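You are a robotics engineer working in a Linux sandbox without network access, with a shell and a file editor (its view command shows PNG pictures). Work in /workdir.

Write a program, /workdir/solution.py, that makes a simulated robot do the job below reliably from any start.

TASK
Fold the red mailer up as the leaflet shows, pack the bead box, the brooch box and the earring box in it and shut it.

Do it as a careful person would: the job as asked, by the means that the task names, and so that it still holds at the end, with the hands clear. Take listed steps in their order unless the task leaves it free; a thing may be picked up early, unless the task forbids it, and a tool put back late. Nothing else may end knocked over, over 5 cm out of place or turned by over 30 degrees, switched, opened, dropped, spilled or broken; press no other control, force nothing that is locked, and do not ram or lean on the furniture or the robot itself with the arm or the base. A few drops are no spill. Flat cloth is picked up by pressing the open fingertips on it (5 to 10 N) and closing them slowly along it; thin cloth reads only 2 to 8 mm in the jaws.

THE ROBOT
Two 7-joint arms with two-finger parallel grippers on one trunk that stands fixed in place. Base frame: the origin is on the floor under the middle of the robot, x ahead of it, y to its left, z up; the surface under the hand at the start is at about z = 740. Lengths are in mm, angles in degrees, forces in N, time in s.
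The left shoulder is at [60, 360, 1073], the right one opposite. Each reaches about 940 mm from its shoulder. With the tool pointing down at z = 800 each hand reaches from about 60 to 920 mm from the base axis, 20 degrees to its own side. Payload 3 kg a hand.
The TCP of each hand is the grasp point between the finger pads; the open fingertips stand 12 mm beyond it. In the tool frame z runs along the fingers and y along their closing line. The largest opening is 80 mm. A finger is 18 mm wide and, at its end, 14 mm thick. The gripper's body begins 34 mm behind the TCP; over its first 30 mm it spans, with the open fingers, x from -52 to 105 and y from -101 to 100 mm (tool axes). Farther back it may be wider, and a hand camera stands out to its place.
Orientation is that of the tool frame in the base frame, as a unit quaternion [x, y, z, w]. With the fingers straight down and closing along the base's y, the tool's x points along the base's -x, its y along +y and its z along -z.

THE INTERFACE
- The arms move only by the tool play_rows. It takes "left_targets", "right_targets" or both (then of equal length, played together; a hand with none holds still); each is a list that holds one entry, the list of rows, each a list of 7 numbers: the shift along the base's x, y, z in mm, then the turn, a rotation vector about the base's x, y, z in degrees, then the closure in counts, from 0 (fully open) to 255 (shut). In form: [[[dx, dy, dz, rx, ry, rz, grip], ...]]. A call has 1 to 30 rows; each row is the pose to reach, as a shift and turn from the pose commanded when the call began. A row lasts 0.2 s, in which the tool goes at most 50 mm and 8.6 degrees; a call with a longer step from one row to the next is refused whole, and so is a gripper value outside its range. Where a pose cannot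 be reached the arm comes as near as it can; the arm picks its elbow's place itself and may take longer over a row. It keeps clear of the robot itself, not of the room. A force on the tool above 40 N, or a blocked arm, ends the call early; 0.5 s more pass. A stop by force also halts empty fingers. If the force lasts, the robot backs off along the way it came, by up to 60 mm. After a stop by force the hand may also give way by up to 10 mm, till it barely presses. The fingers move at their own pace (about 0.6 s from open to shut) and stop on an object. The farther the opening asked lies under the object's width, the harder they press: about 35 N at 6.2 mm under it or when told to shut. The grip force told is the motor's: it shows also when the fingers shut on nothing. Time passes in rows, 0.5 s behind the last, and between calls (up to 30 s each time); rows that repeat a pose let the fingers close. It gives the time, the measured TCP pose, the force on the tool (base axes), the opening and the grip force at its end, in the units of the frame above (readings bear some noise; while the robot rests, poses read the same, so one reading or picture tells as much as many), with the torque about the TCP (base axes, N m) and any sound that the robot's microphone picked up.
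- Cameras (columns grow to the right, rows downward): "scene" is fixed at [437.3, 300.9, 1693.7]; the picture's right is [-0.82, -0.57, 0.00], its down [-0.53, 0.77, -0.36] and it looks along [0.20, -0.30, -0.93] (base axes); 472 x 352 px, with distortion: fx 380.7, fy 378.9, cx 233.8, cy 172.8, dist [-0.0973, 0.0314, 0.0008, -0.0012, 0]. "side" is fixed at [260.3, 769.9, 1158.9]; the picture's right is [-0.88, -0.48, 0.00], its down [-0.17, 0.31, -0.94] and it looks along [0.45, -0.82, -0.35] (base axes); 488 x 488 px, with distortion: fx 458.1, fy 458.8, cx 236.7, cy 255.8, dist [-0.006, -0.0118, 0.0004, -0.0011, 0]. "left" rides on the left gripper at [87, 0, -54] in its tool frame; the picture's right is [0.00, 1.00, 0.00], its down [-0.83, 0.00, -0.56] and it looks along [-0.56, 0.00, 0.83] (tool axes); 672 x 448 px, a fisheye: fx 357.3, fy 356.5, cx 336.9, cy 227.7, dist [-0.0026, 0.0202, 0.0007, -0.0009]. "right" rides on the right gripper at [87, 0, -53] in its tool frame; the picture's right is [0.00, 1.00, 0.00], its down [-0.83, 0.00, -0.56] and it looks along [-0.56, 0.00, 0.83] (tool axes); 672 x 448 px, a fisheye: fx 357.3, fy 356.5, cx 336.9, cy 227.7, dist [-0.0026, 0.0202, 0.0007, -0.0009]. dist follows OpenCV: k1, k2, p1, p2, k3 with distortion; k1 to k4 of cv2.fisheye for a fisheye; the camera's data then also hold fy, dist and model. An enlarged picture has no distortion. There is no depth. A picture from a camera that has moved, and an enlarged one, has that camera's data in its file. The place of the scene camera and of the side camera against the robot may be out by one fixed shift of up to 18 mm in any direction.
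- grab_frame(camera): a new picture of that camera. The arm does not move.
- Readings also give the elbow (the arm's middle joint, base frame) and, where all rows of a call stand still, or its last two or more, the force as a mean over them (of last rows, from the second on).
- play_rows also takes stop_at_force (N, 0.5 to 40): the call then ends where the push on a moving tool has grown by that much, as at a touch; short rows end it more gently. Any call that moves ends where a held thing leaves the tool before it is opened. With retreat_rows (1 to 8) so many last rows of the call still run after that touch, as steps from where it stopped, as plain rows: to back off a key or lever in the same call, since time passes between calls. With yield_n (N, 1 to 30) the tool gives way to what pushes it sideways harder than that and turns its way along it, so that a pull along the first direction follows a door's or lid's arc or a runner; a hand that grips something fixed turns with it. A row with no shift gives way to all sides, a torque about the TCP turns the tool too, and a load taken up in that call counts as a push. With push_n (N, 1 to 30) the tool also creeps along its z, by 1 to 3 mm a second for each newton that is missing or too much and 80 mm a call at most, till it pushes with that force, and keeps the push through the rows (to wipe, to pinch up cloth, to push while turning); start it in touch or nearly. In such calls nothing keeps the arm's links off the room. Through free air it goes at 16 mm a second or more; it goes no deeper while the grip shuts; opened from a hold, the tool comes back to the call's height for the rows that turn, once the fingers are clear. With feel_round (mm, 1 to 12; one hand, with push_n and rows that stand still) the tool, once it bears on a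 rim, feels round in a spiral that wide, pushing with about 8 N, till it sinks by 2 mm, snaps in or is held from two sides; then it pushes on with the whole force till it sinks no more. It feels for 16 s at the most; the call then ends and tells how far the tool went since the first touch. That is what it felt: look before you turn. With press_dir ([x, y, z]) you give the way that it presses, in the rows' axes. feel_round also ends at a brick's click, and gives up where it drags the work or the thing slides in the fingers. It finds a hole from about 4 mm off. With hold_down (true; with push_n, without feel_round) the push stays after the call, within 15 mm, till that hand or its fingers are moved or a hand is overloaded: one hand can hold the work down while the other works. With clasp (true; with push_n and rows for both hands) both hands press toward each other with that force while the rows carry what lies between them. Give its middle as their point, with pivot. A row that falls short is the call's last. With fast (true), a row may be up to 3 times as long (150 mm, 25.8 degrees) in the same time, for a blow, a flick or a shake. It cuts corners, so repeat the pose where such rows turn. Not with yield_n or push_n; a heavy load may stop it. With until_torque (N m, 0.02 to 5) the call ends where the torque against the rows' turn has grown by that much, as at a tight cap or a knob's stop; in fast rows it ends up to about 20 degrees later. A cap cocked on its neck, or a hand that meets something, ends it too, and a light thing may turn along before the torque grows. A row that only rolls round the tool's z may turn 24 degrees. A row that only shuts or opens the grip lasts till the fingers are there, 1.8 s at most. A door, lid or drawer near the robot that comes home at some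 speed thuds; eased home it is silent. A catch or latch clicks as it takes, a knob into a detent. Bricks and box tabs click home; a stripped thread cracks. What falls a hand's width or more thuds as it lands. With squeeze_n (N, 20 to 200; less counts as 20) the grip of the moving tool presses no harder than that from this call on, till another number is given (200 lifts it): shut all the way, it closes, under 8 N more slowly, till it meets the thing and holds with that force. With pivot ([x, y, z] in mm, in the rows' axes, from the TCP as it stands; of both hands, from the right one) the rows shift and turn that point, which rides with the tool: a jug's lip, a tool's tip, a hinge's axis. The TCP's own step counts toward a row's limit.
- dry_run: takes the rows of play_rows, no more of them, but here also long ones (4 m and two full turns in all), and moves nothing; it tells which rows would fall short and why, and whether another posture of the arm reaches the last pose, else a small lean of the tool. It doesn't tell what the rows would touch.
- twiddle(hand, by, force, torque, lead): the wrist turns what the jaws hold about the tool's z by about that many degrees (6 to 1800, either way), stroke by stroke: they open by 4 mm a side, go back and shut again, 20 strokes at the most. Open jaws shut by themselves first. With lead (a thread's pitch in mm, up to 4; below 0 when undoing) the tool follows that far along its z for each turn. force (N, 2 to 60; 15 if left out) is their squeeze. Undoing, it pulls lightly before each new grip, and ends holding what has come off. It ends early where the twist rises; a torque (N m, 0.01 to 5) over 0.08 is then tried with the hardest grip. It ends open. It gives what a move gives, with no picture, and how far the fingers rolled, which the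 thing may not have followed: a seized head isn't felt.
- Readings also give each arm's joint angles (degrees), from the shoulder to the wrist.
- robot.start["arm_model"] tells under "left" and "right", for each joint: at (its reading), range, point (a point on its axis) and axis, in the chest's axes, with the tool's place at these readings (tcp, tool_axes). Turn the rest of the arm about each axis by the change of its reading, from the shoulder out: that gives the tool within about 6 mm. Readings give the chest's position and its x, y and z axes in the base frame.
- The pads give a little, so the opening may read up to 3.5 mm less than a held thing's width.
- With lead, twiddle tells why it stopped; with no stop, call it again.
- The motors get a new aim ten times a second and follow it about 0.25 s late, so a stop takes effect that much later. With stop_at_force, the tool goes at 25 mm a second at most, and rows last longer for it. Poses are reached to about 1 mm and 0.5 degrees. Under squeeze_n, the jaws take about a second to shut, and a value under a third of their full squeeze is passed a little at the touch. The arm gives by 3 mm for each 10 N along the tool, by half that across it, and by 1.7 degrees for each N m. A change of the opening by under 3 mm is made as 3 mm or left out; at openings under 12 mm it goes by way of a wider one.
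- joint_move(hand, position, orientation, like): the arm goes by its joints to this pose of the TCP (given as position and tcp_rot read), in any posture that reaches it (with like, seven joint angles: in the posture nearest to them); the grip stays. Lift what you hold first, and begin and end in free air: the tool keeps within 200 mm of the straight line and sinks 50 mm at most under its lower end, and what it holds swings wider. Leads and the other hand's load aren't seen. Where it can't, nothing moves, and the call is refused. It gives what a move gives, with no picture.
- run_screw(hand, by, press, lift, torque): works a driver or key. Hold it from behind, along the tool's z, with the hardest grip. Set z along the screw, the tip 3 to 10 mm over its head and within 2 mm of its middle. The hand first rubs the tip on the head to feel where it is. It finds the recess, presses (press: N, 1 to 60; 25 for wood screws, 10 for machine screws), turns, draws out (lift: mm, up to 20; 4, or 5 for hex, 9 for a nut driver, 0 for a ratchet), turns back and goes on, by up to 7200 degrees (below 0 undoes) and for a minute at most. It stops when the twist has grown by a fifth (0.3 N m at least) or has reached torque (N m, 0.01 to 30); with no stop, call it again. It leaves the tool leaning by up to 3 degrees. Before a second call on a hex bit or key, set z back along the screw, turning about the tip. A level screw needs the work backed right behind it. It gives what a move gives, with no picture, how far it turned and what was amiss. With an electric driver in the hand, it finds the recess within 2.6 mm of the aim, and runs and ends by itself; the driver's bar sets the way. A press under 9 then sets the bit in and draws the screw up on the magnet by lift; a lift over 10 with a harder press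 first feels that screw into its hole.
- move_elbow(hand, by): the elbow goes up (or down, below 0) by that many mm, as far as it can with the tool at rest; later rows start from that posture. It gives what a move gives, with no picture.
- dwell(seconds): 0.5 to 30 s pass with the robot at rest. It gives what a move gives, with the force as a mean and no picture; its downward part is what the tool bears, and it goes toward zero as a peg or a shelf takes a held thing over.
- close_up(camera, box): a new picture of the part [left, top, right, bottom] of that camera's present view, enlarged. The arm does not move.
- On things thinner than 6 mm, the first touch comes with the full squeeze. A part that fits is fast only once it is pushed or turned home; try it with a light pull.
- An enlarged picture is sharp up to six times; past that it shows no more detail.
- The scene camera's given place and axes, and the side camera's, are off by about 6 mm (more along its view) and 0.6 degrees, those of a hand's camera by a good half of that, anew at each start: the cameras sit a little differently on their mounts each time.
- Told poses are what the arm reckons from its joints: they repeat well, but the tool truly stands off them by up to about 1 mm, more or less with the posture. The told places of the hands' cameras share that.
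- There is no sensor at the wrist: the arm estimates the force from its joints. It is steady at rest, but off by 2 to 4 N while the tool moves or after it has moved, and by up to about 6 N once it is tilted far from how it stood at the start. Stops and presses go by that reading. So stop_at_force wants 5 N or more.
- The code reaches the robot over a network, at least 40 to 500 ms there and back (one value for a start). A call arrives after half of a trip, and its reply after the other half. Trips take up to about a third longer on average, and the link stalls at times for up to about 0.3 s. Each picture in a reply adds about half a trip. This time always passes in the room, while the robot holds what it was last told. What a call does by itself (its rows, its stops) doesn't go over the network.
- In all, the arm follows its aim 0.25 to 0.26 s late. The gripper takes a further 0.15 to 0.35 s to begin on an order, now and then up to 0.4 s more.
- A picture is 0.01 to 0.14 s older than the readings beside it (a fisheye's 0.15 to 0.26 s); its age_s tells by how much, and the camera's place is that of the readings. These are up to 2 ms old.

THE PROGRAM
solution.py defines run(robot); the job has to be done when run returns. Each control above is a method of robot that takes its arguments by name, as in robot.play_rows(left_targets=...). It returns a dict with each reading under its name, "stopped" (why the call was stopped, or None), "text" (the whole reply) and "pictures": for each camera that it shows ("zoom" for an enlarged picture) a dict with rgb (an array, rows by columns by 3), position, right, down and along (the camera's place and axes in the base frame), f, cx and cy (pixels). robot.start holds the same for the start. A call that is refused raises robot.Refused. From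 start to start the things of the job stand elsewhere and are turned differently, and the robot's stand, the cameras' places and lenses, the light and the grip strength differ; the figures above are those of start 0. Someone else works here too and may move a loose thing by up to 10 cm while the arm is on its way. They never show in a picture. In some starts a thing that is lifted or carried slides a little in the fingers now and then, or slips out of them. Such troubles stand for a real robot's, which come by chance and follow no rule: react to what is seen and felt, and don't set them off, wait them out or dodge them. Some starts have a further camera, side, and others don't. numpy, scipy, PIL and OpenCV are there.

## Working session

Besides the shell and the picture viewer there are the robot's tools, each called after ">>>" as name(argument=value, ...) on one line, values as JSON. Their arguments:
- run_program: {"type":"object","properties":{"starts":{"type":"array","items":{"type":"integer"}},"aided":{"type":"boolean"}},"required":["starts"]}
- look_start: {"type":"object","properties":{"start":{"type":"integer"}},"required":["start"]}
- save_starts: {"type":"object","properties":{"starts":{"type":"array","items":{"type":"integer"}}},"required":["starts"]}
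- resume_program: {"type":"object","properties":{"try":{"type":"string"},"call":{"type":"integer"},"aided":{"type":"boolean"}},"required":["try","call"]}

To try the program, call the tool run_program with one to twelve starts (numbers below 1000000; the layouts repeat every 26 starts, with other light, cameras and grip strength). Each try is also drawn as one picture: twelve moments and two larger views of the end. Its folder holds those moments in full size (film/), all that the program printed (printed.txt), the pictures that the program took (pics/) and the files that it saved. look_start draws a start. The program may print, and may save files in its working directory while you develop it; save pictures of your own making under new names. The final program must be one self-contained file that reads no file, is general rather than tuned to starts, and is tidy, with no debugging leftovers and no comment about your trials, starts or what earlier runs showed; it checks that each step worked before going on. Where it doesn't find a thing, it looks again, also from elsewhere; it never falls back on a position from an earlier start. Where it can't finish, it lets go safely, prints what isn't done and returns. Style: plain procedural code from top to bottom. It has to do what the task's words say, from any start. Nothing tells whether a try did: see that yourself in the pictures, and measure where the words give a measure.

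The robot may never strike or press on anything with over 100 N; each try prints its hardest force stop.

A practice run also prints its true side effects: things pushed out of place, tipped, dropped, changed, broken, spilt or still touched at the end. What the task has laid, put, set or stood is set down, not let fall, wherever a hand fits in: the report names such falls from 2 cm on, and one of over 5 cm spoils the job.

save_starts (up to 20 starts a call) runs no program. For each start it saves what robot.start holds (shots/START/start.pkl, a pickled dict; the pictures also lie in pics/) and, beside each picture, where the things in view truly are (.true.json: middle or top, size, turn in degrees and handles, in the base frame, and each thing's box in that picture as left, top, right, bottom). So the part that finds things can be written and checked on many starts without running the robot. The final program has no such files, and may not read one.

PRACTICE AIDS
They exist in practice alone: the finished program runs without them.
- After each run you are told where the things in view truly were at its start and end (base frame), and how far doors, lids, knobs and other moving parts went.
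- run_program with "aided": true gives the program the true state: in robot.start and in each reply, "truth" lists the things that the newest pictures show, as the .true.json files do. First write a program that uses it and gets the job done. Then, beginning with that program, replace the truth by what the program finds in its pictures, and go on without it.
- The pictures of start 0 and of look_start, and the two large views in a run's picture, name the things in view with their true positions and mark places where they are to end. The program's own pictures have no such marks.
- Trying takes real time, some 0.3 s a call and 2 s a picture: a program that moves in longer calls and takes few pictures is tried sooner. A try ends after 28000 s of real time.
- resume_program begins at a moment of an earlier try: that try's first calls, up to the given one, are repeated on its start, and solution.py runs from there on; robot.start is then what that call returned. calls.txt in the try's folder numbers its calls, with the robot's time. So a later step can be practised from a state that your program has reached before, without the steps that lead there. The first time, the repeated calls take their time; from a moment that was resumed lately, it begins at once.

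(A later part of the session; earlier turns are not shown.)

```bash
cd /workdir; cat src/p4.py
```

```text
# ---------------------------------------------------------------- finding the blank

def survey():
    """Look over the table with both hands till the flat blank is found."""
    for x, y, lean in ((470, 0, 0), (520, -60, 10), (440, 60, -8)):
        axes = turn(V, -lean) @ DOWN
        views = [photograph(side, (vec(x, y - 30 - side * 200, 1070), axes, 80)) for side in NAME]
        place, quality = search_blank(views)
        if quality > 0.7:
            known.update(fit_mailer(views[1:], {**known, **place}, POSE_DOUBTS, (12, 6, 3))[0])
            return views
    raise Trouble('the flat mailer is not in sight')


def prying_side():
    """The hand that the blank's front edge is turned to."""
    return RIGHT if -55 < known['yaw'] < 90 else LEFT


def lifting_finger(v, h):
    """That hand upright and open, with the back of its leading finger at this place before the base."""
    return tips(vec(prying_side() * 35, v, h), -H, prying_side() * U, 80, V, 14)


def find_blank():
    """Find the blank, the table's height, the errors of both cameras and the way to the workplace."""
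    overviews, views = survey(), []
    first = prying_side()
    move(-first, (vec(*STAND_BY[-first]), DOWN, 80), rough=True)
    travel(first, lifting_finger(-55, 20))
    require(move(first, lifting_finger(-55, -25), step=2, touch=7), 'the table is not where it should be')
    height = measured(first)[0][2] - 12 - CARD
    lift_off(first, 100 * H)
    for side in (first, -first):
        views += [photograph(side, eye_pose(side, in_room(15 * V), heading, 325, tilt), 250)
                  for heading, tilt in CALIBRATION_VIEWS[side]]
        if side == first:
            move(side, (vec(*STAND_BY[side]), DOWN, 80), rough=True)
    mounts = {key: doubt for side in NAME for key, doubt in zip(mount_keys(side), (3, 3, 5, 0.4, 0.4, 0.4))}
    state = fit_mailer(overviews + views, {**known, 'z': height}, {**POSE_DOUBTS, **mounts}, (16, 8, 4))[0]
    shares = [mailer_edges(view, state, 4)[4].mean() for view in overviews + views]
    require(min(shares) > 0.6, 'the pictures of the blank do not agree')
    known.update(state)
    boxes.update(find_boxes(overviews[0]))
    map_table(overviews + views)
    known['workplace'] = choose_workplace()


# ---------------------------------------------------------------- the front and back walls

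def press_down(side, pose, give, load, unloaded):
    """Lower a hand from a pose that is just in touch till it bears that load; it gives so much for each N."""
    asked = 0
    for _ in range(7):
        asked += 0.9 * (load - (force(side)[2] - unloaded))
        move(side, shifted(pose, give * asked), step=2)
        if force(side)[2] - unloaded > load - 4:
            return
    raise Trouble('there is nothing to hold down')


def hold_flat(side, u, v, load, heading=0):
    """Hold the card down on the table with the open fingertips."""
    z, x = from_side(side, 53, heading)
    pose = tips(vec(u, v, CARD + 7 * cos(53)), z, x, 76)
    travel(side, shifted(pose, 30 * H))
    unloaded = force(side)[2]
    move(side, shifted(pose, 2 * H), step=10)
    press_down(side, pose, -0.15 * (H + z * z[2]), load, unloaded)


def on_wall(end, angle, r, u, behind=0):
    """The point r from the crease of the front wall (end -1) or the back wall (+1), and so far behind it."""
    return vec(u, end * (HALF_DEPTH + r * cos(angle) + behind * sin(angle)),
               CARD / 2 + r * sin(angle) - behind * cos(angle))


def front_grip(side, angle, u=60, lean=24, r=40, width=None):
    """The pose in which the hand of that side has the front wall, standing at that angle, in its jaws."""
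    down = V * cos(angle) - H * sin(angle)
    return tips(on_wall(-1, angle, r, side * u), down * cos(lean) - side * U * sin(lean), side * U, width)


def pinch_front(side, angle, u=60, lean=24, high=150):
    width = min(80, 56 + 1.5 * max(0, abs(angle - known['front']) - 18))
    travel(side, front_grip(side, angle, u, lean, 85, width), high=high)
    move(side, front_grip(side, angle, u, lean), step=15)
    jaws(side, 0)
    require(1.2 < opening(side) < 6, 'the front wall is not in the jaws')
    known['front'] = angle


def pry_front_up(side):
    """Press a fingertip against the front wall's edge and take the edge up along its arc."""
    travel(side, lifting_finger(-124, 6))
    move(side, lifting_finger(-124, 0.3), lifting_finger(-119, 0.3), step=2)
    unloaded = force(side)[1]
    for edge in range(-117, -105):
        move(side, lifting_finger(edge, 0.3))
        if unloaded - force(side)[1] > 6:
            break
    arc = (2, 4, 7, 10, 15, 20, 27, 34, 41, 48, 55, 62, 68)
    move(side, *[lifting_finger(edge + WALL * (1 - cos(a)) + a / 60, 0.3 + 62 * sin(a)) for a in arc], step=7)
    wait(4)
    move(side, lifting_finger(-100, 52), lifting_finger(-125, 55), lifting_finger(-125, 100), step=20)
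    known['front'] = 38


def carry_to_workplace(side):
    """Draw the mailer over the table by its front wall, which this hand holds."""
    origin, axes = mailer_frame()
    position, tool = axes.T @ (aim[side][0] - origin), axes.T @ aim[side][1]
    route = [(vec(x, y, known['z']) + turn(H, yaw) @ position, turn(H, yaw) @ tool, None)
             for x, y, yaw in choose_route()]
    lifted = [shifted(pose, 12 * H) for pose in [aim[side]] + route]
    move(side, *lifted, route[-1], step=15, swing=4, loaded=True)
    known.update(zip(('x', 'y', 'yaw'), known['workplace']))


def raise_back():
    """Hold the lid down and swing the base up over the back wall's crease, by the front wall."""
    grip, held_at = aim[LEFT], known['front']

    def swung(base, front=None):
        front = np.interp(base, (0, 30, 84), (CARRY_ANGLE, 42, 22)) if front is None else front
        return pivoted(pivoted(grip, on_wall(-1, 0, 0, 0), -U, front - held_at), on_wall(1, 0, 0, 0), -U, base)

    hold_flat(RIGHT, 62, 152, 20)
    move(LEFT, *map(swung, (6, 12, 20, 30, 40, 50, 60, 72, 84)), step=12, swing=5, loaded=True)
    wait(7)
    move(LEFT, *map(swung, (70, 58, 48)), step=12, swing=5, loaded=True)
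    lift_off(RIGHT, vec(150, 0, 30))
    move(LEFT, *[shifted(swung(base), 3 * H) for base in (35, 22, 10, 0)], swung(0, 75), swung(0, 90),
         step=12, swing=5, loaded=True)
    wait(3)
    move(LEFT, swung(0, CARRY_ANGLE), step=12, swing=5)
    known.update(front=48, back=40)


def let_go(side, width):
    jaws(side, width)
    position, axes, _ = aim[side]
    move(side, (position - 25 * axes[:, 2] + 55 * H, axes, None))


def pin_cloth(side, spot):
    """Put the shut fingers lightly on the cloth, so that it stays behind when the blank is drawn from under it."""
    axes = turn(V, -28) @ DOWN
    pose = (spot - 12 * axes[:, 2], axes, 0)
    travel(side, shifted(pose, 55 * H))
    unloaded = force(side)[2]
    move(side, pose, step=4, touch=7)
    press_down(side, (*measured(side), None), -0.3 * H, 11, unloaded)


def fetch_mailer(side):
    """Get the front wall up with this hand, and take the mailer to the workplace by it."""
    require(side == prying_side(), 'the mailer is not turned as it should be')
    heading = np.clip(known['yaw'], -98, -65 if side == LEFT else -92) - known['yaw']
    hold_flat(-side, -side * 50, 62, 27, heading)
    look(side, slack=15)
    if known['front'] < 25:
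        pry_front_up(side)
    move(-side, shifted(aim[-side], 3 * H))
    pinch_front(side, CARRY_ANGLE, 35, 18, high=110)
    lift_off(-side, turn(H, -95 - known['yaw']) @ vec(-side * 130, 0, 120))
    spot = spot_on_cloth()
    if spot is None:
        move(-side, (vec(*STAND_BY[-side]), DOWN, None), rough=True)
        carry_to_workplace(side)
    else:
        pin_cloth(-side, spot)
        carry_to_workplace(side)
        lift_off(-side, 150 * H)


def start_folding():
    """Bring the mailer to the workplace, with its front wall in the left hand, and start the back wall's fold."""
    if known['back'] > 25:
        return
    if prying_side() == RIGHT:
        fetch_mailer(RIGHT)
        let_go(RIGHT, 80)
        look(RIGHT, 'front', slack=50)
    fetch_mailer(LEFT)
    look(RIGHT)
    raise_back()
    let_go(LEFT, 80)
    park(LEFT)
    look(RIGHT, 'back', 'front')
    require(known['back'] > 25, 'the back wall did not come up')


def bear_on_wall(load):
    """Press the over-folded wall down with the right hand and hold it, so that its crease sets."""
    pose, unloaded, lowered = aim[RIGHT], force(RIGHT)[2] - 3, 0
    for _ in range(5):
        lowered += np.clip(0.45 * (load - (force(RIGHT)[2] - unloaded)), 0, 5)
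        move(RIGHT, shifted(pose, -lowered * H), step=2)
        if force(RIGHT)[2] - unloaded > load - 2:
            break
    wait(8)


def overfold_back():
    """Push the back wall, with the lid on it, far past upright so that it springs back to about upright."""
    offset, axes = panel_poses(known)['tuck']
    _, v, h = in_mailer(offset + axes @ (272 * V))
    rest = np.degrees(np.arctan2(h, v - HALF_DEPTH)) + 3

    def at_edge(angle):
        return tips(on_wall(1, angle, 220 + 0.3 * (angle - rest), 15, CARD / 2) + vec(0, 9, -24), *from_top(10, -4), 0)

    def on_face(angle, r, lean):
        corner = vec(0, 6.5 * sin(angle - lean), -2 * cos(angle))
        return tips(on_wall(1, angle, r, 15, CARD / 2) + corner, *from_top(10, lean))

    travel(RIGHT, shifted(at_edge(rest), 18 * V), high=h + 42)
    pushes = ((85, 0), (100, 0), (115, 5), (128, 12), (139, 20))
    move(RIGHT, *map(at_edge, np.linspace(rest, max(rest, 72), 6)),
         *[on_face(angle, 200, lean) for angle, lean in pushes], step=14)
    move(RIGHT, *[on_face(angle, r, 22) for angle, r in ((137, 150), (134, 100), (132, 60), (134, 46), (139, 46))],
         step=12)
    bear_on_wall(15)
    way_back = ((134, 60, 22), (134, 150, 22), (130, 205, 12), (110, 205, 0), (90, 205, 0), (72, 205, 0), (72, 250, 0))
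    move(RIGHT, *[on_face(*place) for place in way_back], step=25)
    known['back'] = 84


def overfold_front():
    hand = from_top(12, -5)

    def at_edge(angle):
        return tips(on_wall(-1, angle, WALL, 30, CARD / 2) + vec(0, -9, -19), *hand)

    def on_face(angle, r):
        return tips(on_wall(-1, angle, r, 30, CARD / 2) + vec(0, -6.5 * sin(angle), -2 * cos(angle)), *hand)

    travel(RIGHT, tips(vec(30, -128, 18), *hand, 0), high=120)
    move(RIGHT, *map(at_edge, (48, 60, 72, 85)), *[on_face(angle, 44) for angle in (100, 112, 125, 138)], step=10)
    bear_on_wall(15)
    move(RIGHT, on_face(115, 50), on_face(80, 55), tips(vec(30, -100, 90), *hand), step=25)
    known['front'] = 83


def fold_ears(side):
    """Start each ear's fold near its foot, then push both far past square so that they stay turned in."""
    def one_ear(end, angle, clear=0):
        behind = CARD / 2 + clear
        point = vec(side * (85 + 45 * cos(angle) + behind * sin(angle)),
                    end * (52.5 - 45 * sin(angle) + behind * cos(angle)), 14)
        if end < 0:
            return tips(point, *from_side(side, 40), 0, V, 14)
        return tips(point, *from_side(side, 40), np.interp(angle, (0, 75), (70, 30)), V)

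    def between(u, width, h=30):
        return tips(vec(side * u, 0, h), *from_side(side, 24), width)

    def both_ears(angle, r, fingers):
        return between(85 + r * cos(angle) + 1.4 * sin(angle), 2 * (54 - r * sin(angle) + 1.4 * cos(angle)) - fingers)

    travel(side, shifted(one_ear(1, 0, 10), side * 50 * U), high=110)
    for end, angle in ((1, 72), (-1, 78)):
        move(side, shifted(one_ear(end, 0, 10), side * 50 * U), one_ear(end, 0, 10), step=30)
        move(side, *[one_ear(end, a) for a in np.linspace(0, angle, 6)], step=6)
        wait(2)
        move(side, one_ear(end, angle - 25, 2), one_ear(end, 25, 4), shifted(one_ear(end, 25, 4), side * 45 * U),
             step=15)
    move(side, between(155, 76), between(117, 76), step=15)
    move(side, *[both_ears(a, 40, 0) for a in (35, 45, 55, 65, 75, 90)],
         *[both_ears(a, 26, 28) for a in (105, 120, 135)], step=5)
    wait(8)
    move(side, both_ears(110, 26, 28), between(150, 20, 40), step=15)
    known.update({f'{NAME[side]} front ear': 79, f'{NAME[side]} back ear': 79, 'front': 74, 'back': 74})


def stand_ends_up(side):
    """With the other hand holding the far flap, stand the front and back walls up and turn these ears in."""
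    ears = f'{NAME[side]} front ear', f'{NAME[side]} back ear'
    hold_flat(-side, -side * 182, 0, 28)
    look(side, slack=15)
    if side == RIGHT:
        for wall, overfold in (('back', overfold_back), ('front', overfold_front)):
            if known[wall] < 68:
                overfold()
                look(RIGHT, wall)
                require(known[wall] > 68, f'the {wall} wall does not stay up')
    fold_ears(side)
    look(side, *ears)
    require(min(known[ear] for ear in ears) > 58, f'the {NAME[side]} ears do not stay in')
    park(side)
    lift_off(-side, 90 * H)


# ---------------------------------------------------------------- the side walls

def raise_flap(side):
    """The other hand heaves the mailer by its front wall; this one goes under the flap and folds it up."""
    def under(angle, r=105):
        point = vec(side * (HALF_WIDTH + r * cos(angle) + 5 * sin(angle)), -30,
                    CARD / 2 + r * sin(angle) - 7 * cos(angle))
        return tips(point, *from_side(side, np.interp(angle, (25, 45, 90), (32, 20, 25))))

    grip = aim[-side]
    travel(side, tips(vec(side * 262, -30, 45), *from_side(side, 32), 0))
    move(-side, shifted(pivoted(grip, 0 * H, -V, side * 11), 38 * H), step=15, swing=4, loaded=True)
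    move(side, under(27, 108), step=20)
    move(-side, grip, step=8, swing=3, loaded=True)
    move(side, *map(under, (35, 45, 60, 75, 85, 93)), step=14)
    wait(5)
    move(side, under(70), under(48, 115), under(42, 165), step=25)
    known[f'{NAME[side]} wall'] = 46


def nudge_back_wall(side):
    """Push the back wall upright once more, so that its ear lies low enough for the flap to roll over it."""
    def behind(angle, r=198):
        return tips(on_wall(1, angle, r, side * 45, CARD / 2) + 9 * V, *from_top(side * 25), 0)

    travel(side, behind(62, 205), high=260)
    move(side, behind(70), behind(80), behind(89), behind(80), behind(78, 245), step=14)
    move(side, tips(vec(side * 200, -14, 260), *from_top(side * 25)))


def straddle(side, h, width, u=90.6, lean=0):
    """The hand over the side wall, with the pad of its outer finger against the wall's outside."""
    return tips(vec(side * u, -14, h), *from_top(side * lean), width, side * U)


def roll_flap(side):
    """Push the flap upright and roll it over the ears, till it hangs down inside between the jaws."""
    def pushing(u, h, width):
        return tips(vec(side * u, -14, h), *from_top(side * 45), width, -side * U, 14)

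    top, inner = f'{NAME[side]} wall top', f'{NAME[side]} inner wall'
    if known[top] < 20:
        poses = [pushing(200, 70, 0), pushing(165, 75, 0), pushing(130, 92, 10), pushing(105, 100, 30),
                 pushing(86, 102, 50), pushing(66, 96, 55)]
< truncated lines 342-433 >
...(x, y, known['z']), 400) for x, y in ((640, 170), (760, 90), (520, 260), (520, 40), (680, 320))]
    for target, distance in places:
        boxes.update(find_boxes(photograph(LEFT, eye_pose(LEFT, target, heading_to(target) / 2, distance, 25))))
        if name in boxes:
            return True
    return False


def box_grip(box, by_ends=False):
    """A pose with the jaws across the box's width or length; if possible upright, within reach and clear of things."""
    centre, (length, width) = box_frame(box)[0], BOX_SIZE[box['name']]
    others = [box_frame(other)[0] for other in boxes.values() if other['name'] != box['name']]
    choices = []
    for quarter in range(0, 4, 1 if by_ends or length == width else 2):
        roll = ROLL_MIDDLE[LEFT] + wrapped(box['yaw'] + 90 * quarter - ROLL_MIDDLE[LEFT])
        size = length if quarter % 2 else width
        for pitch in (0, 10, -10, 20, 30, 36):
            axes = turn(H, roll) @ turn(V, pitch) @ DOWN
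            position = centre - 9 * axes[:, 2]
            fingers = centre + np.outer((-1, 1), axes[:, 1]) * (size / 2 + 16)
            body = in_mailer(position + vec((0, 101, -50), (0, -101, -50), (100, 0, -50)) @ axes.T)
            cost = abs(pitch) + 0.08 * abs(roll) + 50 * (abs(roll - ROLL_MIDDLE[LEFT]) > 155)
            cost += 3 * max(0, 30 - spare_reach(LEFT, position, axes[:, 2]))
            cost += sum(3 * max(0, 42 - np.linalg.norm(fingers - other, axis=1).min()) for other in others)
            cost += 100 * np.any((np.abs(body[:, 0]) < 150) & (np.abs(body[:, 1]) < 95))
            choices.append((cost, position, axes, size + 16))
    return min(choices, key=lambda choice: choice[0])[1:]


def pick_up_box(name, by_ends=False):
    """Take a box with the left hand. Gives the box's corners in the tool's frame."""
    for _ in range(3):
        position, axes, _ = box_grip(boxes[name], by_ends)
        seen = find_boxes(photograph(LEFT, (position - 60 * axes[:, 2], axes, 80), high=130))
        require(name in seen, f'the {name} is no longer where it was')
        shift = np.linalg.norm(box_frame(seen[name])[0] - box_frame(boxes[name])[0])
        boxes.update(seen)
        if shift < 12:
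            break
    _, axes, width = grip = box_grip(boxes[name], by_ends)
    move(LEFT, shifted(grip, 22 * H))
    move(LEFT, shifted(grip, -14 * H), step=3, touch=7)
    position = measured(LEFT)[0]
    require(position[2] < grip[0][2] + 2, f'the fingers landed on something beside the {name}')
    centre = vec(*box_frame(boxes[name])[0][:2], position[2] + 12 * axes[2, 2] - 7 * abs(axes[2, 0]) + BOX_HEIGHT / 2)
    position = position + 4 * H
    move(LEFT, (position, axes, None))
    jaws(LEFT, 0)
    require(abs(opening(LEFT) + 17 - width) < 4, f'the {name} is not in the jaws')
    half = vec(*BOX_SIZE[name], BOX_HEIGHT) / 2
    level = np.column_stack([np.cross(axes[:, 1], H), axes[:, 1], H])
    corners = np.array([half * (x, y, z) for x in (-1, 1) for y in (-1, 1) for z in (-1, 1)]) @ level.T
    return (corners + centre - position) @ axes


def bring_box_nearer(name):
    """Take a box that lies awkwardly, and stand it on a free spot of the table where it is easy to reach."""
    pick_up_box(name, by_ends=True)
    room = np.minimum(known['to things'], known['to edge'])
    cost = np.hypot(MAP_X - 620, MAP_Y - known['y'] - 320) + 10 * np.maximum(75 - room, 0)
    spot = {'x': MAP_X.flat[cost.argmin()], 'y': MAP_Y.flat[cost.argmin()]}
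    position, axes, _ = aim[LEFT]
    goal = (position + box_frame({**boxes[name], **spot})[0] - box_frame(boxes[name])[0], axes, None)
    travel(LEFT, shifted(goal, 10 * H), high=70, step=20, loaded=True)
    move(LEFT, shifted(goal, -12 * H), step=3, touch=7, loaded=True)
    boxes[name].update(spot)
    jaws(LEFT, 76)


def set_box_in(name, corners):
    """Set the held box down in its place in the row. The hand leans at the ends to clear the side walls."""
    end, width = BOX_PLACE[name], BOX_SIZE[name][1]
    hand = from_top(-14 * end)
    around_tips = (corners - 12 * H) @ tool_axes(*hand).T
    u = end * (62.5 - width / 2) if end else -sum(BOX_PLACE[other] * BOX_SIZE[other][1] for other in BOX_SIZE) / 2
    v = -4
    lowest = max(CARD + 0.5 - around_tips[:, 2].min(), 12 if end else 21.5)
    crossing = RIM + 14 - around_tips[:, 2].min()
    move(LEFT, shifted(aim[LEFT], 20 * H), step=15, loaded=True)
    travel(LEFT, tips(vec(-245, -20, crossing), *hand), tips(vec(u - 4 * end, v, crossing), *hand),
           high=crossing + 12, step=30, loaded=True)
    move(LEFT, tips(vec(u - 3 * end, v, lowest + 24), *hand), step=12, loaded=True)
    goal = tips(vec(u, v, lowest), *hand)
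    move(LEFT, goal, step=4, touch=8, loaded=True)
    require(opening(LEFT) > width - 6, f'the {name} has left the jaws')
    require(measured(LEFT)[0][2] < goal[0][2] + 10, f'something is in the way of the {name}')
    jaws(LEFT, width + 6)
    move(LEFT, tips(vec(u - 3 * end, v, 45), *hand), tips(vec(u - 5 * end, v, 100), *hand), step=15)


def area_inside():
    """How much of the mailer's floor is covered with things, as the left hand sees it from above."""
    view = photograph(LEFT, tips(vec(-20, -15, 165), *from_top(-10), 80), high=170)
    park(LEFT)
    foreign, seen = from_above(view, 'foreign', CARD + BOX_HEIGHT)
    u, v, _ = np.moveaxis(in_mailer(np.dstack([MAP_X, MAP_Y, MAP_X])), -1, 0)
    covered = cv2.morphologyEx(np.uint8((foreign > 0) & seen), cv2.MORPH_CLOSE, np.ones((3, 3)))
    return covered[(np.abs(u) < 78) & (np.abs(v) < 46)].sum() * CELL ** 2


def put_box_back(grip):
    """Set a box that is still in the jaws down where it was taken from."""
    if 30 < opening(LEFT) < 58 and latest['left_grasp_force'] > 5:
        travel(LEFT, shifted(grip, 20 * H), high=170, step=25)
        move(LEFT, shifted(grip, -3 * H), step=3, touch=7)


def pack_box(name):
    if search_box(name):
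        position, axes, _ = box_grip(boxes[name])
        if spare_reach(LEFT, position, axes[:, 2]) < 22 or -axes[2, 2] < cos(15):
            bring_box_nearer(name)
        corners = pick_up_box(name)
        grip = aim[LEFT]
        try:
            set_box_in(name, corners)
        except Trouble:
            put_box_back(grip)
            raise
        del boxes[name]
    area = area_inside()
    require(area - known['packed area'] > 0.5 * np.prod(BOX_SIZE[name]), f'the {name} is not seen in the mailer')
    known['packed area'] = area


# ---------------------------------------------------------------- the lid

def with_lid(pose):
    """A pose that is meant for an upright lid, moved with the lid as it really stands."""
    pose = pivoted(pose, vec(0, HALF_DEPTH, HINGE), U, known['back'] + known['lid'] - 90)
    return shifted(pose, WALL * cos(known['back']) * V)


def on_tuck(lid, tuck, r, outside=0):
    """The point r along the tuck and so far outside it, with the lid and the tuck at these angles."""
    return vec(0, HALF_DEPTH - LID * sin(lid) - r * sin(lid + tuck) + outside * cos(lid + tuck),
               HINGE + LID * cos(lid) + r * cos(lid + tuck) + outside * sin(lid + tuck))


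def crease_tuck():
    """Bend the tuck forward. It must keep some spring, to bear on the front wall when the lid is shut."""
    def grip(angle, back=0, width=None):
        point = on_tuck(0, angle, 31 + back * cos(55)) - U * (46 + back * sin(55))
        return with_lid(tips(point, (V * sin(angle) - H * cos(angle)) * cos(55) + U * sin(55),
                             H * cos(angle) - V * sin(angle), width))

    start = known['tuck']
    travel(LEFT, grip(start, 55, 64), high=240)
    move(LEFT, grip(start), step=15)
    jaws(LEFT, 0)
    require(1.2 < opening(LEFT) < 6, 'the tuck is not in the jaws')
    move(LEFT, *map(grip, np.linspace(start, 80, 9)), step=8, swing=5)
    wait(4)
    move(LEFT, *map(grip, (70, 60, 50, 44)), step=8, swing=5)
    jaws(LEFT, 30)
    move(LEFT, grip(44, 60))
    known['tuck'] = 44


def fold_wing(side):
    """Push a wing of the lid square, then squeeze it nearly flat on the lid so that it stays turned in."""
    hand = from_side(side, 6)

    def pushing(angle, clear=0):
        behind = CARD / 2 + clear
        point = vec(side * (77 + 46 * cos(angle) + behind * sin(angle)),
                    HALF_DEPTH - 46 * sin(angle) + behind * cos(angle), 116)
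        return with_lid(tips(point, *hand, 0, -V, 14))

    def around(u, before, behind):
        return with_lid(tips(vec(side * u, HALF_DEPTH + (behind - before) / 2, 116), *hand, before + behind))

    travel(side, shifted(pushing(0, 14), side * 45 * U), high=130)
    move(side, pushing(0, 14), step=20)
    move(side, *map(pushing, (0, 10, 20, 32, 45)), step=6)
    move(side, *map(pushing, (60, 75, 90)), step=1.6)
    squeeze = [(78.5, 34, 24)] * 3 + [(70, 34, 20), (64, 34, 8), (55, 32, 3), (48, 24, 1.4)] + [(45, 11.6, 1.4)] * 2
    move(side, *[around(*place) for place in squeeze], step=5)
    wait(8)
    move(side, around(48, 24, 4), around(55, 34, 8), around(85, 34, 8), around(150, 34, 8), step=12)
    known[f'{NAME[side]} wing'] = 97


def prepare_lid():
    """While the right hand holds the front wall, the left one creases the tuck and the left wing."""
    if known['tuck'] > 30 and known['left wing'] > 86:
        return
    look(LEFT)
    park(LEFT)
    pinch_front(RIGHT, 90)
    look(LEFT)
    if known['tuck'] < 30:
        crease_tuck()
    if known['left wing'] < 86:
        fold_wing(LEFT)
    look(LEFT, 'tuck', 'left wing')
    require(known['tuck'] > 30, 'the tuck does not stay bent')
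    require(known['left wing'] > 86, 'the left wing does not stay in')
    park(LEFT)
    jaws(RIGHT, 30)
    move(RIGHT, front_grip(RIGHT, 90, r=74), shifted(front_grip(RIGHT, 90, r=74), vec(30, -70, 10)))
    park(RIGHT)


def hold_left_wall():
    pose = tips(vec(-82, 0, RIM + 9), *from_side(LEFT, 8), 56)
    travel(LEFT, shifted(pose, vec(-53, 0, 6)), high=130)
    move(LEFT, shifted(pose, 4 * H), step=12)
    press_down(LEFT, pose, -0.27 * H, 28, force(LEFT)[2])


def span(front_pad, tilt, width):
    """The right hand from above with its jaws along v, tilted toward the front, and its front pad at that point."""
    across = V * cos(tilt) + H * sin(tilt)
    return tips(front_pad + across * width / 2, V * sin(tilt) - H * cos(tilt), U, width)


def lead_tuck_in():
    """Span the tuck and the lid with the jaws, turn with them, and lead the tuck in behind the front wall."""
    hinge, slant = vec(0, HALF_DEPTH, HINGE), known['back'] + known['lid'] - 90

    def leading(lid, tuck, r, tilt, gap):
        lid, tilt = max(lid, slant), min(30, tilt + max(0, slant - lid))
        point = on_tuck(lid, tuck, r, CARD / 2)
        width = (CARD / 2 + gap - (point - hinge) @ (V * cos(lid) + H * sin(lid))) / cos(lid - tilt)
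        return span(point, tilt, min(width, 76))

    def easing(lid, r, low, width):
        point = hinge + r * (H * cos(lid) - V * sin(lid)) + CARD / 2 * (V * cos(lid) + H * sin(lid))
        tilt = np.degrees(np.arcsin((point[2] - low) / width))
        return span(point - width * (V * cos(tilt) + H * sin(tilt)), tilt, width)

    travel(RIGHT, leading(0, 21, 62, 0, 42), high=240)
    for place in ((0, 34, 40, 0, 41), (0, 64, 37, -6, 30), (0, 90, 36, -16, 27), (0, 107, 36.5, -27, 20),
                  (5, 112, 35, -33, 8), (15, 114, 35, -25, 1), (30, 114, 35, -10, 0), (45, 114, 35, 5, 0),
                  (55, 114, 35, 15, 0), (63, 113, 35, 23, 0)):
        move(RIGHT, leading(*place), step=7)
    for place in ((67, 53, 72, 60), (75, 55, 70, 62), (83, 58, 68, 62)):
        move(RIGHT, easing(*place), step=5)
    lift_off(LEFT, vec(-80, 0, 2))


def press_lid_home():
    move(RIGHT, span(vec(0, -66, 67), 0, 62), span(vec(0, -66, 65), 0, 62), step=3)
    wait(4)
    move(RIGHT, span(vec(0, -66, 72), 0, 62), step=3)
    move(RIGHT, span(vec(0, -66, 150), 0, 62))
    known.update({'lid': 90, 'tuck': 89})


def shut_mailer():
    """While the left hand holds the left wall, the right one creases the right wing and shuts the lid."""
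    if known['lid'] < 20:
        prepare_lid()
    if known['lid'] < 70:
        hold_left_wall()
        look(RIGHT, 'lid', slack=12)
        if known['right wing'] < 86:
            fold_wing(RIGHT)
            look(RIGHT, 'right wing')
            require(known['right wing'] > 86, 'the right wing does not stay in')
        lead_tuck_in()
    else:
        travel(RIGHT, span(vec(0, -66, 105), 0, 62))
    press_lid_home()
    park(LEFT)
    look(RIGHT, 'lid')
    park(RIGHT)
    require(known['lid'] > 86, 'the lid does not stay shut')


# ---------------------------------------------------------------- the job

def recover():
    """After a trouble: let go, see how the mailer stands now, and bring it back if it has left the workplace."""
    back_off()
    if 'workplace' not in known:
        return
    look_afresh()
    strayed = np.abs(vec(known['x'], known['y'], known['yaw']) - known['workplace']) > (22, 25, 6)
    if strayed.any() and known['back'] > 25 and known['right wing'] < 30:
        side = RIGHT if known['left wing'] > 30 else prying_side()
        pinch_front(side, max(CARRY_ANGLE, known['front']), *((60, 24) if known['back'] > 60 else (35, 18)))
        carry_to_workplace(side)
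        let_go(side, 40)
        park(side)
        look(-side, 'front')
        park(-side)


def achieve(step, *arguments):
    """Do a step, up to four times. Tells whether it worked."""
    for attempt in range(4):
        try:
            if attempt:
                recover()
            step(*arguments)
            return True
        except (Trouble, robot.Refused) as trouble:
            print(f'Trouble: {trouble}.')
    return False


def begin(given_robot):
    global robot
    robot = given_robot
    latest.update(robot.start, **{'busy hand': LEFT})
    aim.update({side: (*measured(side), opening(side)) for side in NAME})
    boxes.clear()
    known.clear()
    known.update(dict.fromkeys(CREASES + mount_keys(LEFT) + mount_keys(RIGHT) + ['x', 'y', 'packed area'], 0.0))
    known.update(yaw=-90.0, z=TABLE)


def run(given_robot):
    begin(given_robot)
    steps = [('finding the mailer', find_blank),
             ('starting the front and back walls', start_folding),
             ('the front and back walls and the right ears', stand_ends_up, RIGHT),
             ('the left ears', stand_ends_up, LEFT),
             ('the right wall', build_side_wall, RIGHT),
             ('the left wall', build_side_wall, LEFT),
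             *[(f'packing the {name}', pack_box, name) for name in BOX_PLACE],
             ('shutting the lid', shut_mailer)]
    while steps and achieve(*steps[0][1:]):
        steps.pop(0)
    if steps:
        try:
            back_off()
        except (Trouble, robot.Refused) as trouble:
            print(f'Trouble while letting go: {trouble}.')
        print('Not done: ' + '; '.join(step[0] for step in steps) + '.')
    else:
        print('The mailer is folded, packed and shut.')
```

```bash
cd /workdir/dev; cat l1.py; cat l2.py; cat loc.py | head -150
```

```text
import loc,sys,os
from loc import *
import mujoco
r=setup((593,-130),-87,(570,-180,-95),BX,ik=False)
if not os.path.exists('st9b.pkl'):
    back('st9.pkl'); do("hold_left_wall(); look(RIGHT); fold_wing(RIGHT); look(RIGHT)"); keep('st9b.pkl')
def contacts():
    o={}
    for i in range(r.d.ncon):
        c=r.d.contact[i]; a,b=r.m.geom(c.geom1).name,r.m.geom(c.geom2).name
        if ('tuck' in a+b or 'lid' in a+b):
            F=np.zeros(6); mujoco.mj_contactForce(r.m,r.d,i,F); k=(a+'/'+b).replace('right ','R').replace('left ','L').replace(' flap','').replace('finger','f')
            o[k]=o.get(k,0)+F[0]
    return {k:round(v) for k,v in o.items() if v>0.4}
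m0=g['move']
def mv(side,*a,**k):
    x=m0(side,*a,**k); T=truth(); n=lambda s:T[tname(s)]['now']
    if V_: print(f"   lid {n('lid'):.0f} tuck {n('tuck'):.0f} w {n('left wing'):.0f},{n('right wing'):.0f} M{np.round(in_mailer(T['red mailer']['centre']),1)} tilt{T['red mailer']['tilt']} F{np.round(force(RIGHT))} w{opening(RIGHT):.0f}",contacts())
    return x
g['move']=mv
def trial(dv=0,dh=0,mu=1,wing=8,code='lead_tuck_in()',v=False):
    global V_; V_=False
    back('st9b.pkl')
    for i in range(r.m.ngeom):
        if 'finger' in r.m.geom(i).name: r.m.geom_friction[i,0]=mu
    for n in('left lid wing','right lid wing'): r.rest[r.names.index(n)]+=wing
    r.run(1); sync(); known['z']+=dh; p=in_room(vec(0,dv,0)); known.update(x=p[0],y=p[1]); V_=v
    do(code); state(f'dv{dv} dh{dh} mu{mu} wing{wing}')
if __name__=='__main__':
    trial(v=True); trial(3,0,1.5,v=True); trial(-3,0,1.5,v=True)
import loc,sys,os
from loc import *
r=setup((593,-130),-87,(570,-180,-95),BX,ik=True)
a=int(sys.argv[1])
if a==3:
    back('st3.pkl')
    for n in('roll_flap','squeeze_wall','hold_back_upright','seat_tab'):
        def w(f,n):
            def h(*a): x=f(*a); state('   '+n); print('     ',np.round(force(LEFT)),np.round(force(RIGHT)),round(opening(LEFT),1),round(opening(RIGHT),1)); return x
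            return h
        g[n]=w(g[n],n)
    do('build_side_wall(RIGHT)'); do('build_side_wall(LEFT)')
else:
    back('st8.pkl'); do('prepare_lid()'); do('shut_mailer()')
"""the final-style program on the local stand-in, with truth in place of pictures"""
import sim,sys,pickle,re,numpy as np,time
g={}; exec(''.join(open(f'/workdir/src/{f}.py').read() for f in('p1','p2','p3','p4')),g); globals().update(g)
def tname(n): return 'red mailer '+{'front':'front wall','back':'back wall','tuck':'tuck flap'}.get(n,re.sub(r'(left|right) wall$',r'\1 outer wall',n).replace(' wing',' lid wing'))
exec('AB={'+open('/workdir/dev/w0.py').read().split('AB={')[1].split('DEV={')[0])
R={}; REC=[]; STAGE=['']
def truth(): return {t['name']:t for t in R['r'].reply()['truth']}
def state(tag):
    T=truth(); m=T['red mailer']; print(f"{tag} t{latest['clock']:.0f} M{np.round(in_mailer(m['centre'])).astype(int).tolist()} y{m['yaw']:.0f} "+' '.join(f"{AB[n]}={T[tname(n)]['now']:.0f}" for n in CREASES if abs(T[tname(n)]['now'])>3.5),flush=True)
def sync():
    T=truth(); m=T['red mailer']; known.update(x=m['centre'][0],y=m['centre'][1],yaw=m['yaw'],**{n:T[tname(n)]['now'] for n in CREASES})
def photograph(side,pose,high=150): travel(side,pose,pose,pose,high=high,rough=True); aim[side]=(*measured(side),80)
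def look(side,*names,**k): g['view_mailer'](side); state('  look '+','.join(names)); sync()
def find_boxes(v):
    r=R['r']; o={}
    for i,n in enumerate(R['boxes']):
        b=r.d.body(f'box{i}'); p=b.xpos*1000; M=b.xmat.reshape(3,3)
        if np.abs(in_mailer(p)[:2]).max()>95: o[n]=dict(name=n,x=p[0],y=p[1],z=p[2]+5,yaw=np.degrees(np.arctan2(M[1,0],M[0,0])))
    return o
def area_inside():
    photograph(LEFT, tips(vec(-20, -15, 165), *from_top(-10), 80), high=170); park(LEFT); print('  ',[np.round(in_mailer(R['r'].d.body(f'box{i}').xpos*1000),1).tolist() for i in range(len(R['boxes']))]); return 2000*(3-len(find_boxes(0)))
g.update(photograph=photograph,look=look,look_afresh=sync,find_boxes=find_boxes,area_inside=area_inside)
class Rob(sim.Robot):
    def reply(s,*a):
        r=sim.Robot.reply(s,*a); r.setdefault('left_grasp_force',30); return r
    def play_rows(s,stop_at_force=None,**k):
        if stop_at_force:
            key=next(iter(k)); h=key[:-8]; rows=np.array(k[key][0]); f0=s.force(h); prev=np.zeros(7)
            for i,row in enumerate(rows):
                d=row-prev; d[6]=row[6]; prev=row; r=sim.Robot.play_rows(s,**{key:[[d]]})
                if np.linalg.norm(s.force(h)-f0)>stop_at_force:
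                    s.cmd[h]=(s.d.body(h).xpos*1000,s.cmd[h][1]); s.aim(h,*s.cmd[h]); s.run(0.2); return s.reply(f'stopped in row {i+1} touch')
            return r
        r=sim.Robot.play_rows(s,**k)
        if r['text']!='clock': print('   !',sys._getframe(2).f_code.co_name,sys._getframe(3).f_code.co_name,r['text'].replace('\n',' ')[:200])
        return r
at0=g['as_targets']
def as_targets(side,rows):
    f=sys._getframe(2); names=[]
    while f: names.append(f.f_code.co_name); f=f.f_back
    for p,a,w in rows: REC.append((STAGE[0],[n for n in names if n not in('travel','photograph','jaws')][0],side,in_mailer(p),mailer_frame()[1].T@a,in_mailer(aim[-side][0]),mailer_frame()[1].T@aim[-side][1]))
    return at0(side,rows)
g['as_targets']=as_targets
def setup(c,yaw,work,bx=(),ik=True):
    R['boxes']=[b[0] for b in bx]; R['r']=r=Rob(c,yaw,ik=ik,boxes=[(b[1],b[2],BOX_SIZE[b[0]]) for b in bx]); begin(r); sync(); known.update(dict.fromkeys(('to things','to edge','to cloth'),np.full(MAP_X.shape,200,np.float32)),workplace=vec(*work)); boxes.update(find_boxes(0))
    move(RIGHT,(vec(400,-560,1050),DOWN,80)); move(LEFT,(vec(470,330,1070),DOWN,80)); return r
def do(code):
    STAGE[0]=code; print(code,flush=True)
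    try: exec(code,g)
    except g['Trouble'] as t: print('TROUBLE',t)
STEPS=['start_folding()','stand_ends_up(RIGHT)','stand_ends_up(LEFT)','build_side_wall(RIGHT)','build_side_wall(LEFT)',"pack_box('bead box')","pack_box('brooch box')","pack_box('earring box')",'prepare_lid()','shut_mailer()']
def keep(f): pickle.dump((R['r'].state(),dict(known),dict(aim),dict(boxes)),open(f,'wb'))
def back(f):
    x,k,a,b=pickle.load(open(f,'rb')); R['r'].restore(x); known.update(k); aim.update(a); boxes.clear(); boxes.update(b); latest.update(R['r'].start)
BX=[('bead box',(564,173),173),('brooch box',(580,250),168),('earring box',(596,326),164)]
if __name__=='__main__':
    r=setup((593,-130),-87,(570,-180,-95),BX); a,b=map(int,sys.argv[1:3])
    if a: back(f'st{a}.pkl')
    for i in range(a,b): do(STEPS[i]); keep(f'st{i+1}.pkl')
    if a==0 and b==10: pickle.dump(REC,open('rec2.pkl','wb'))
```

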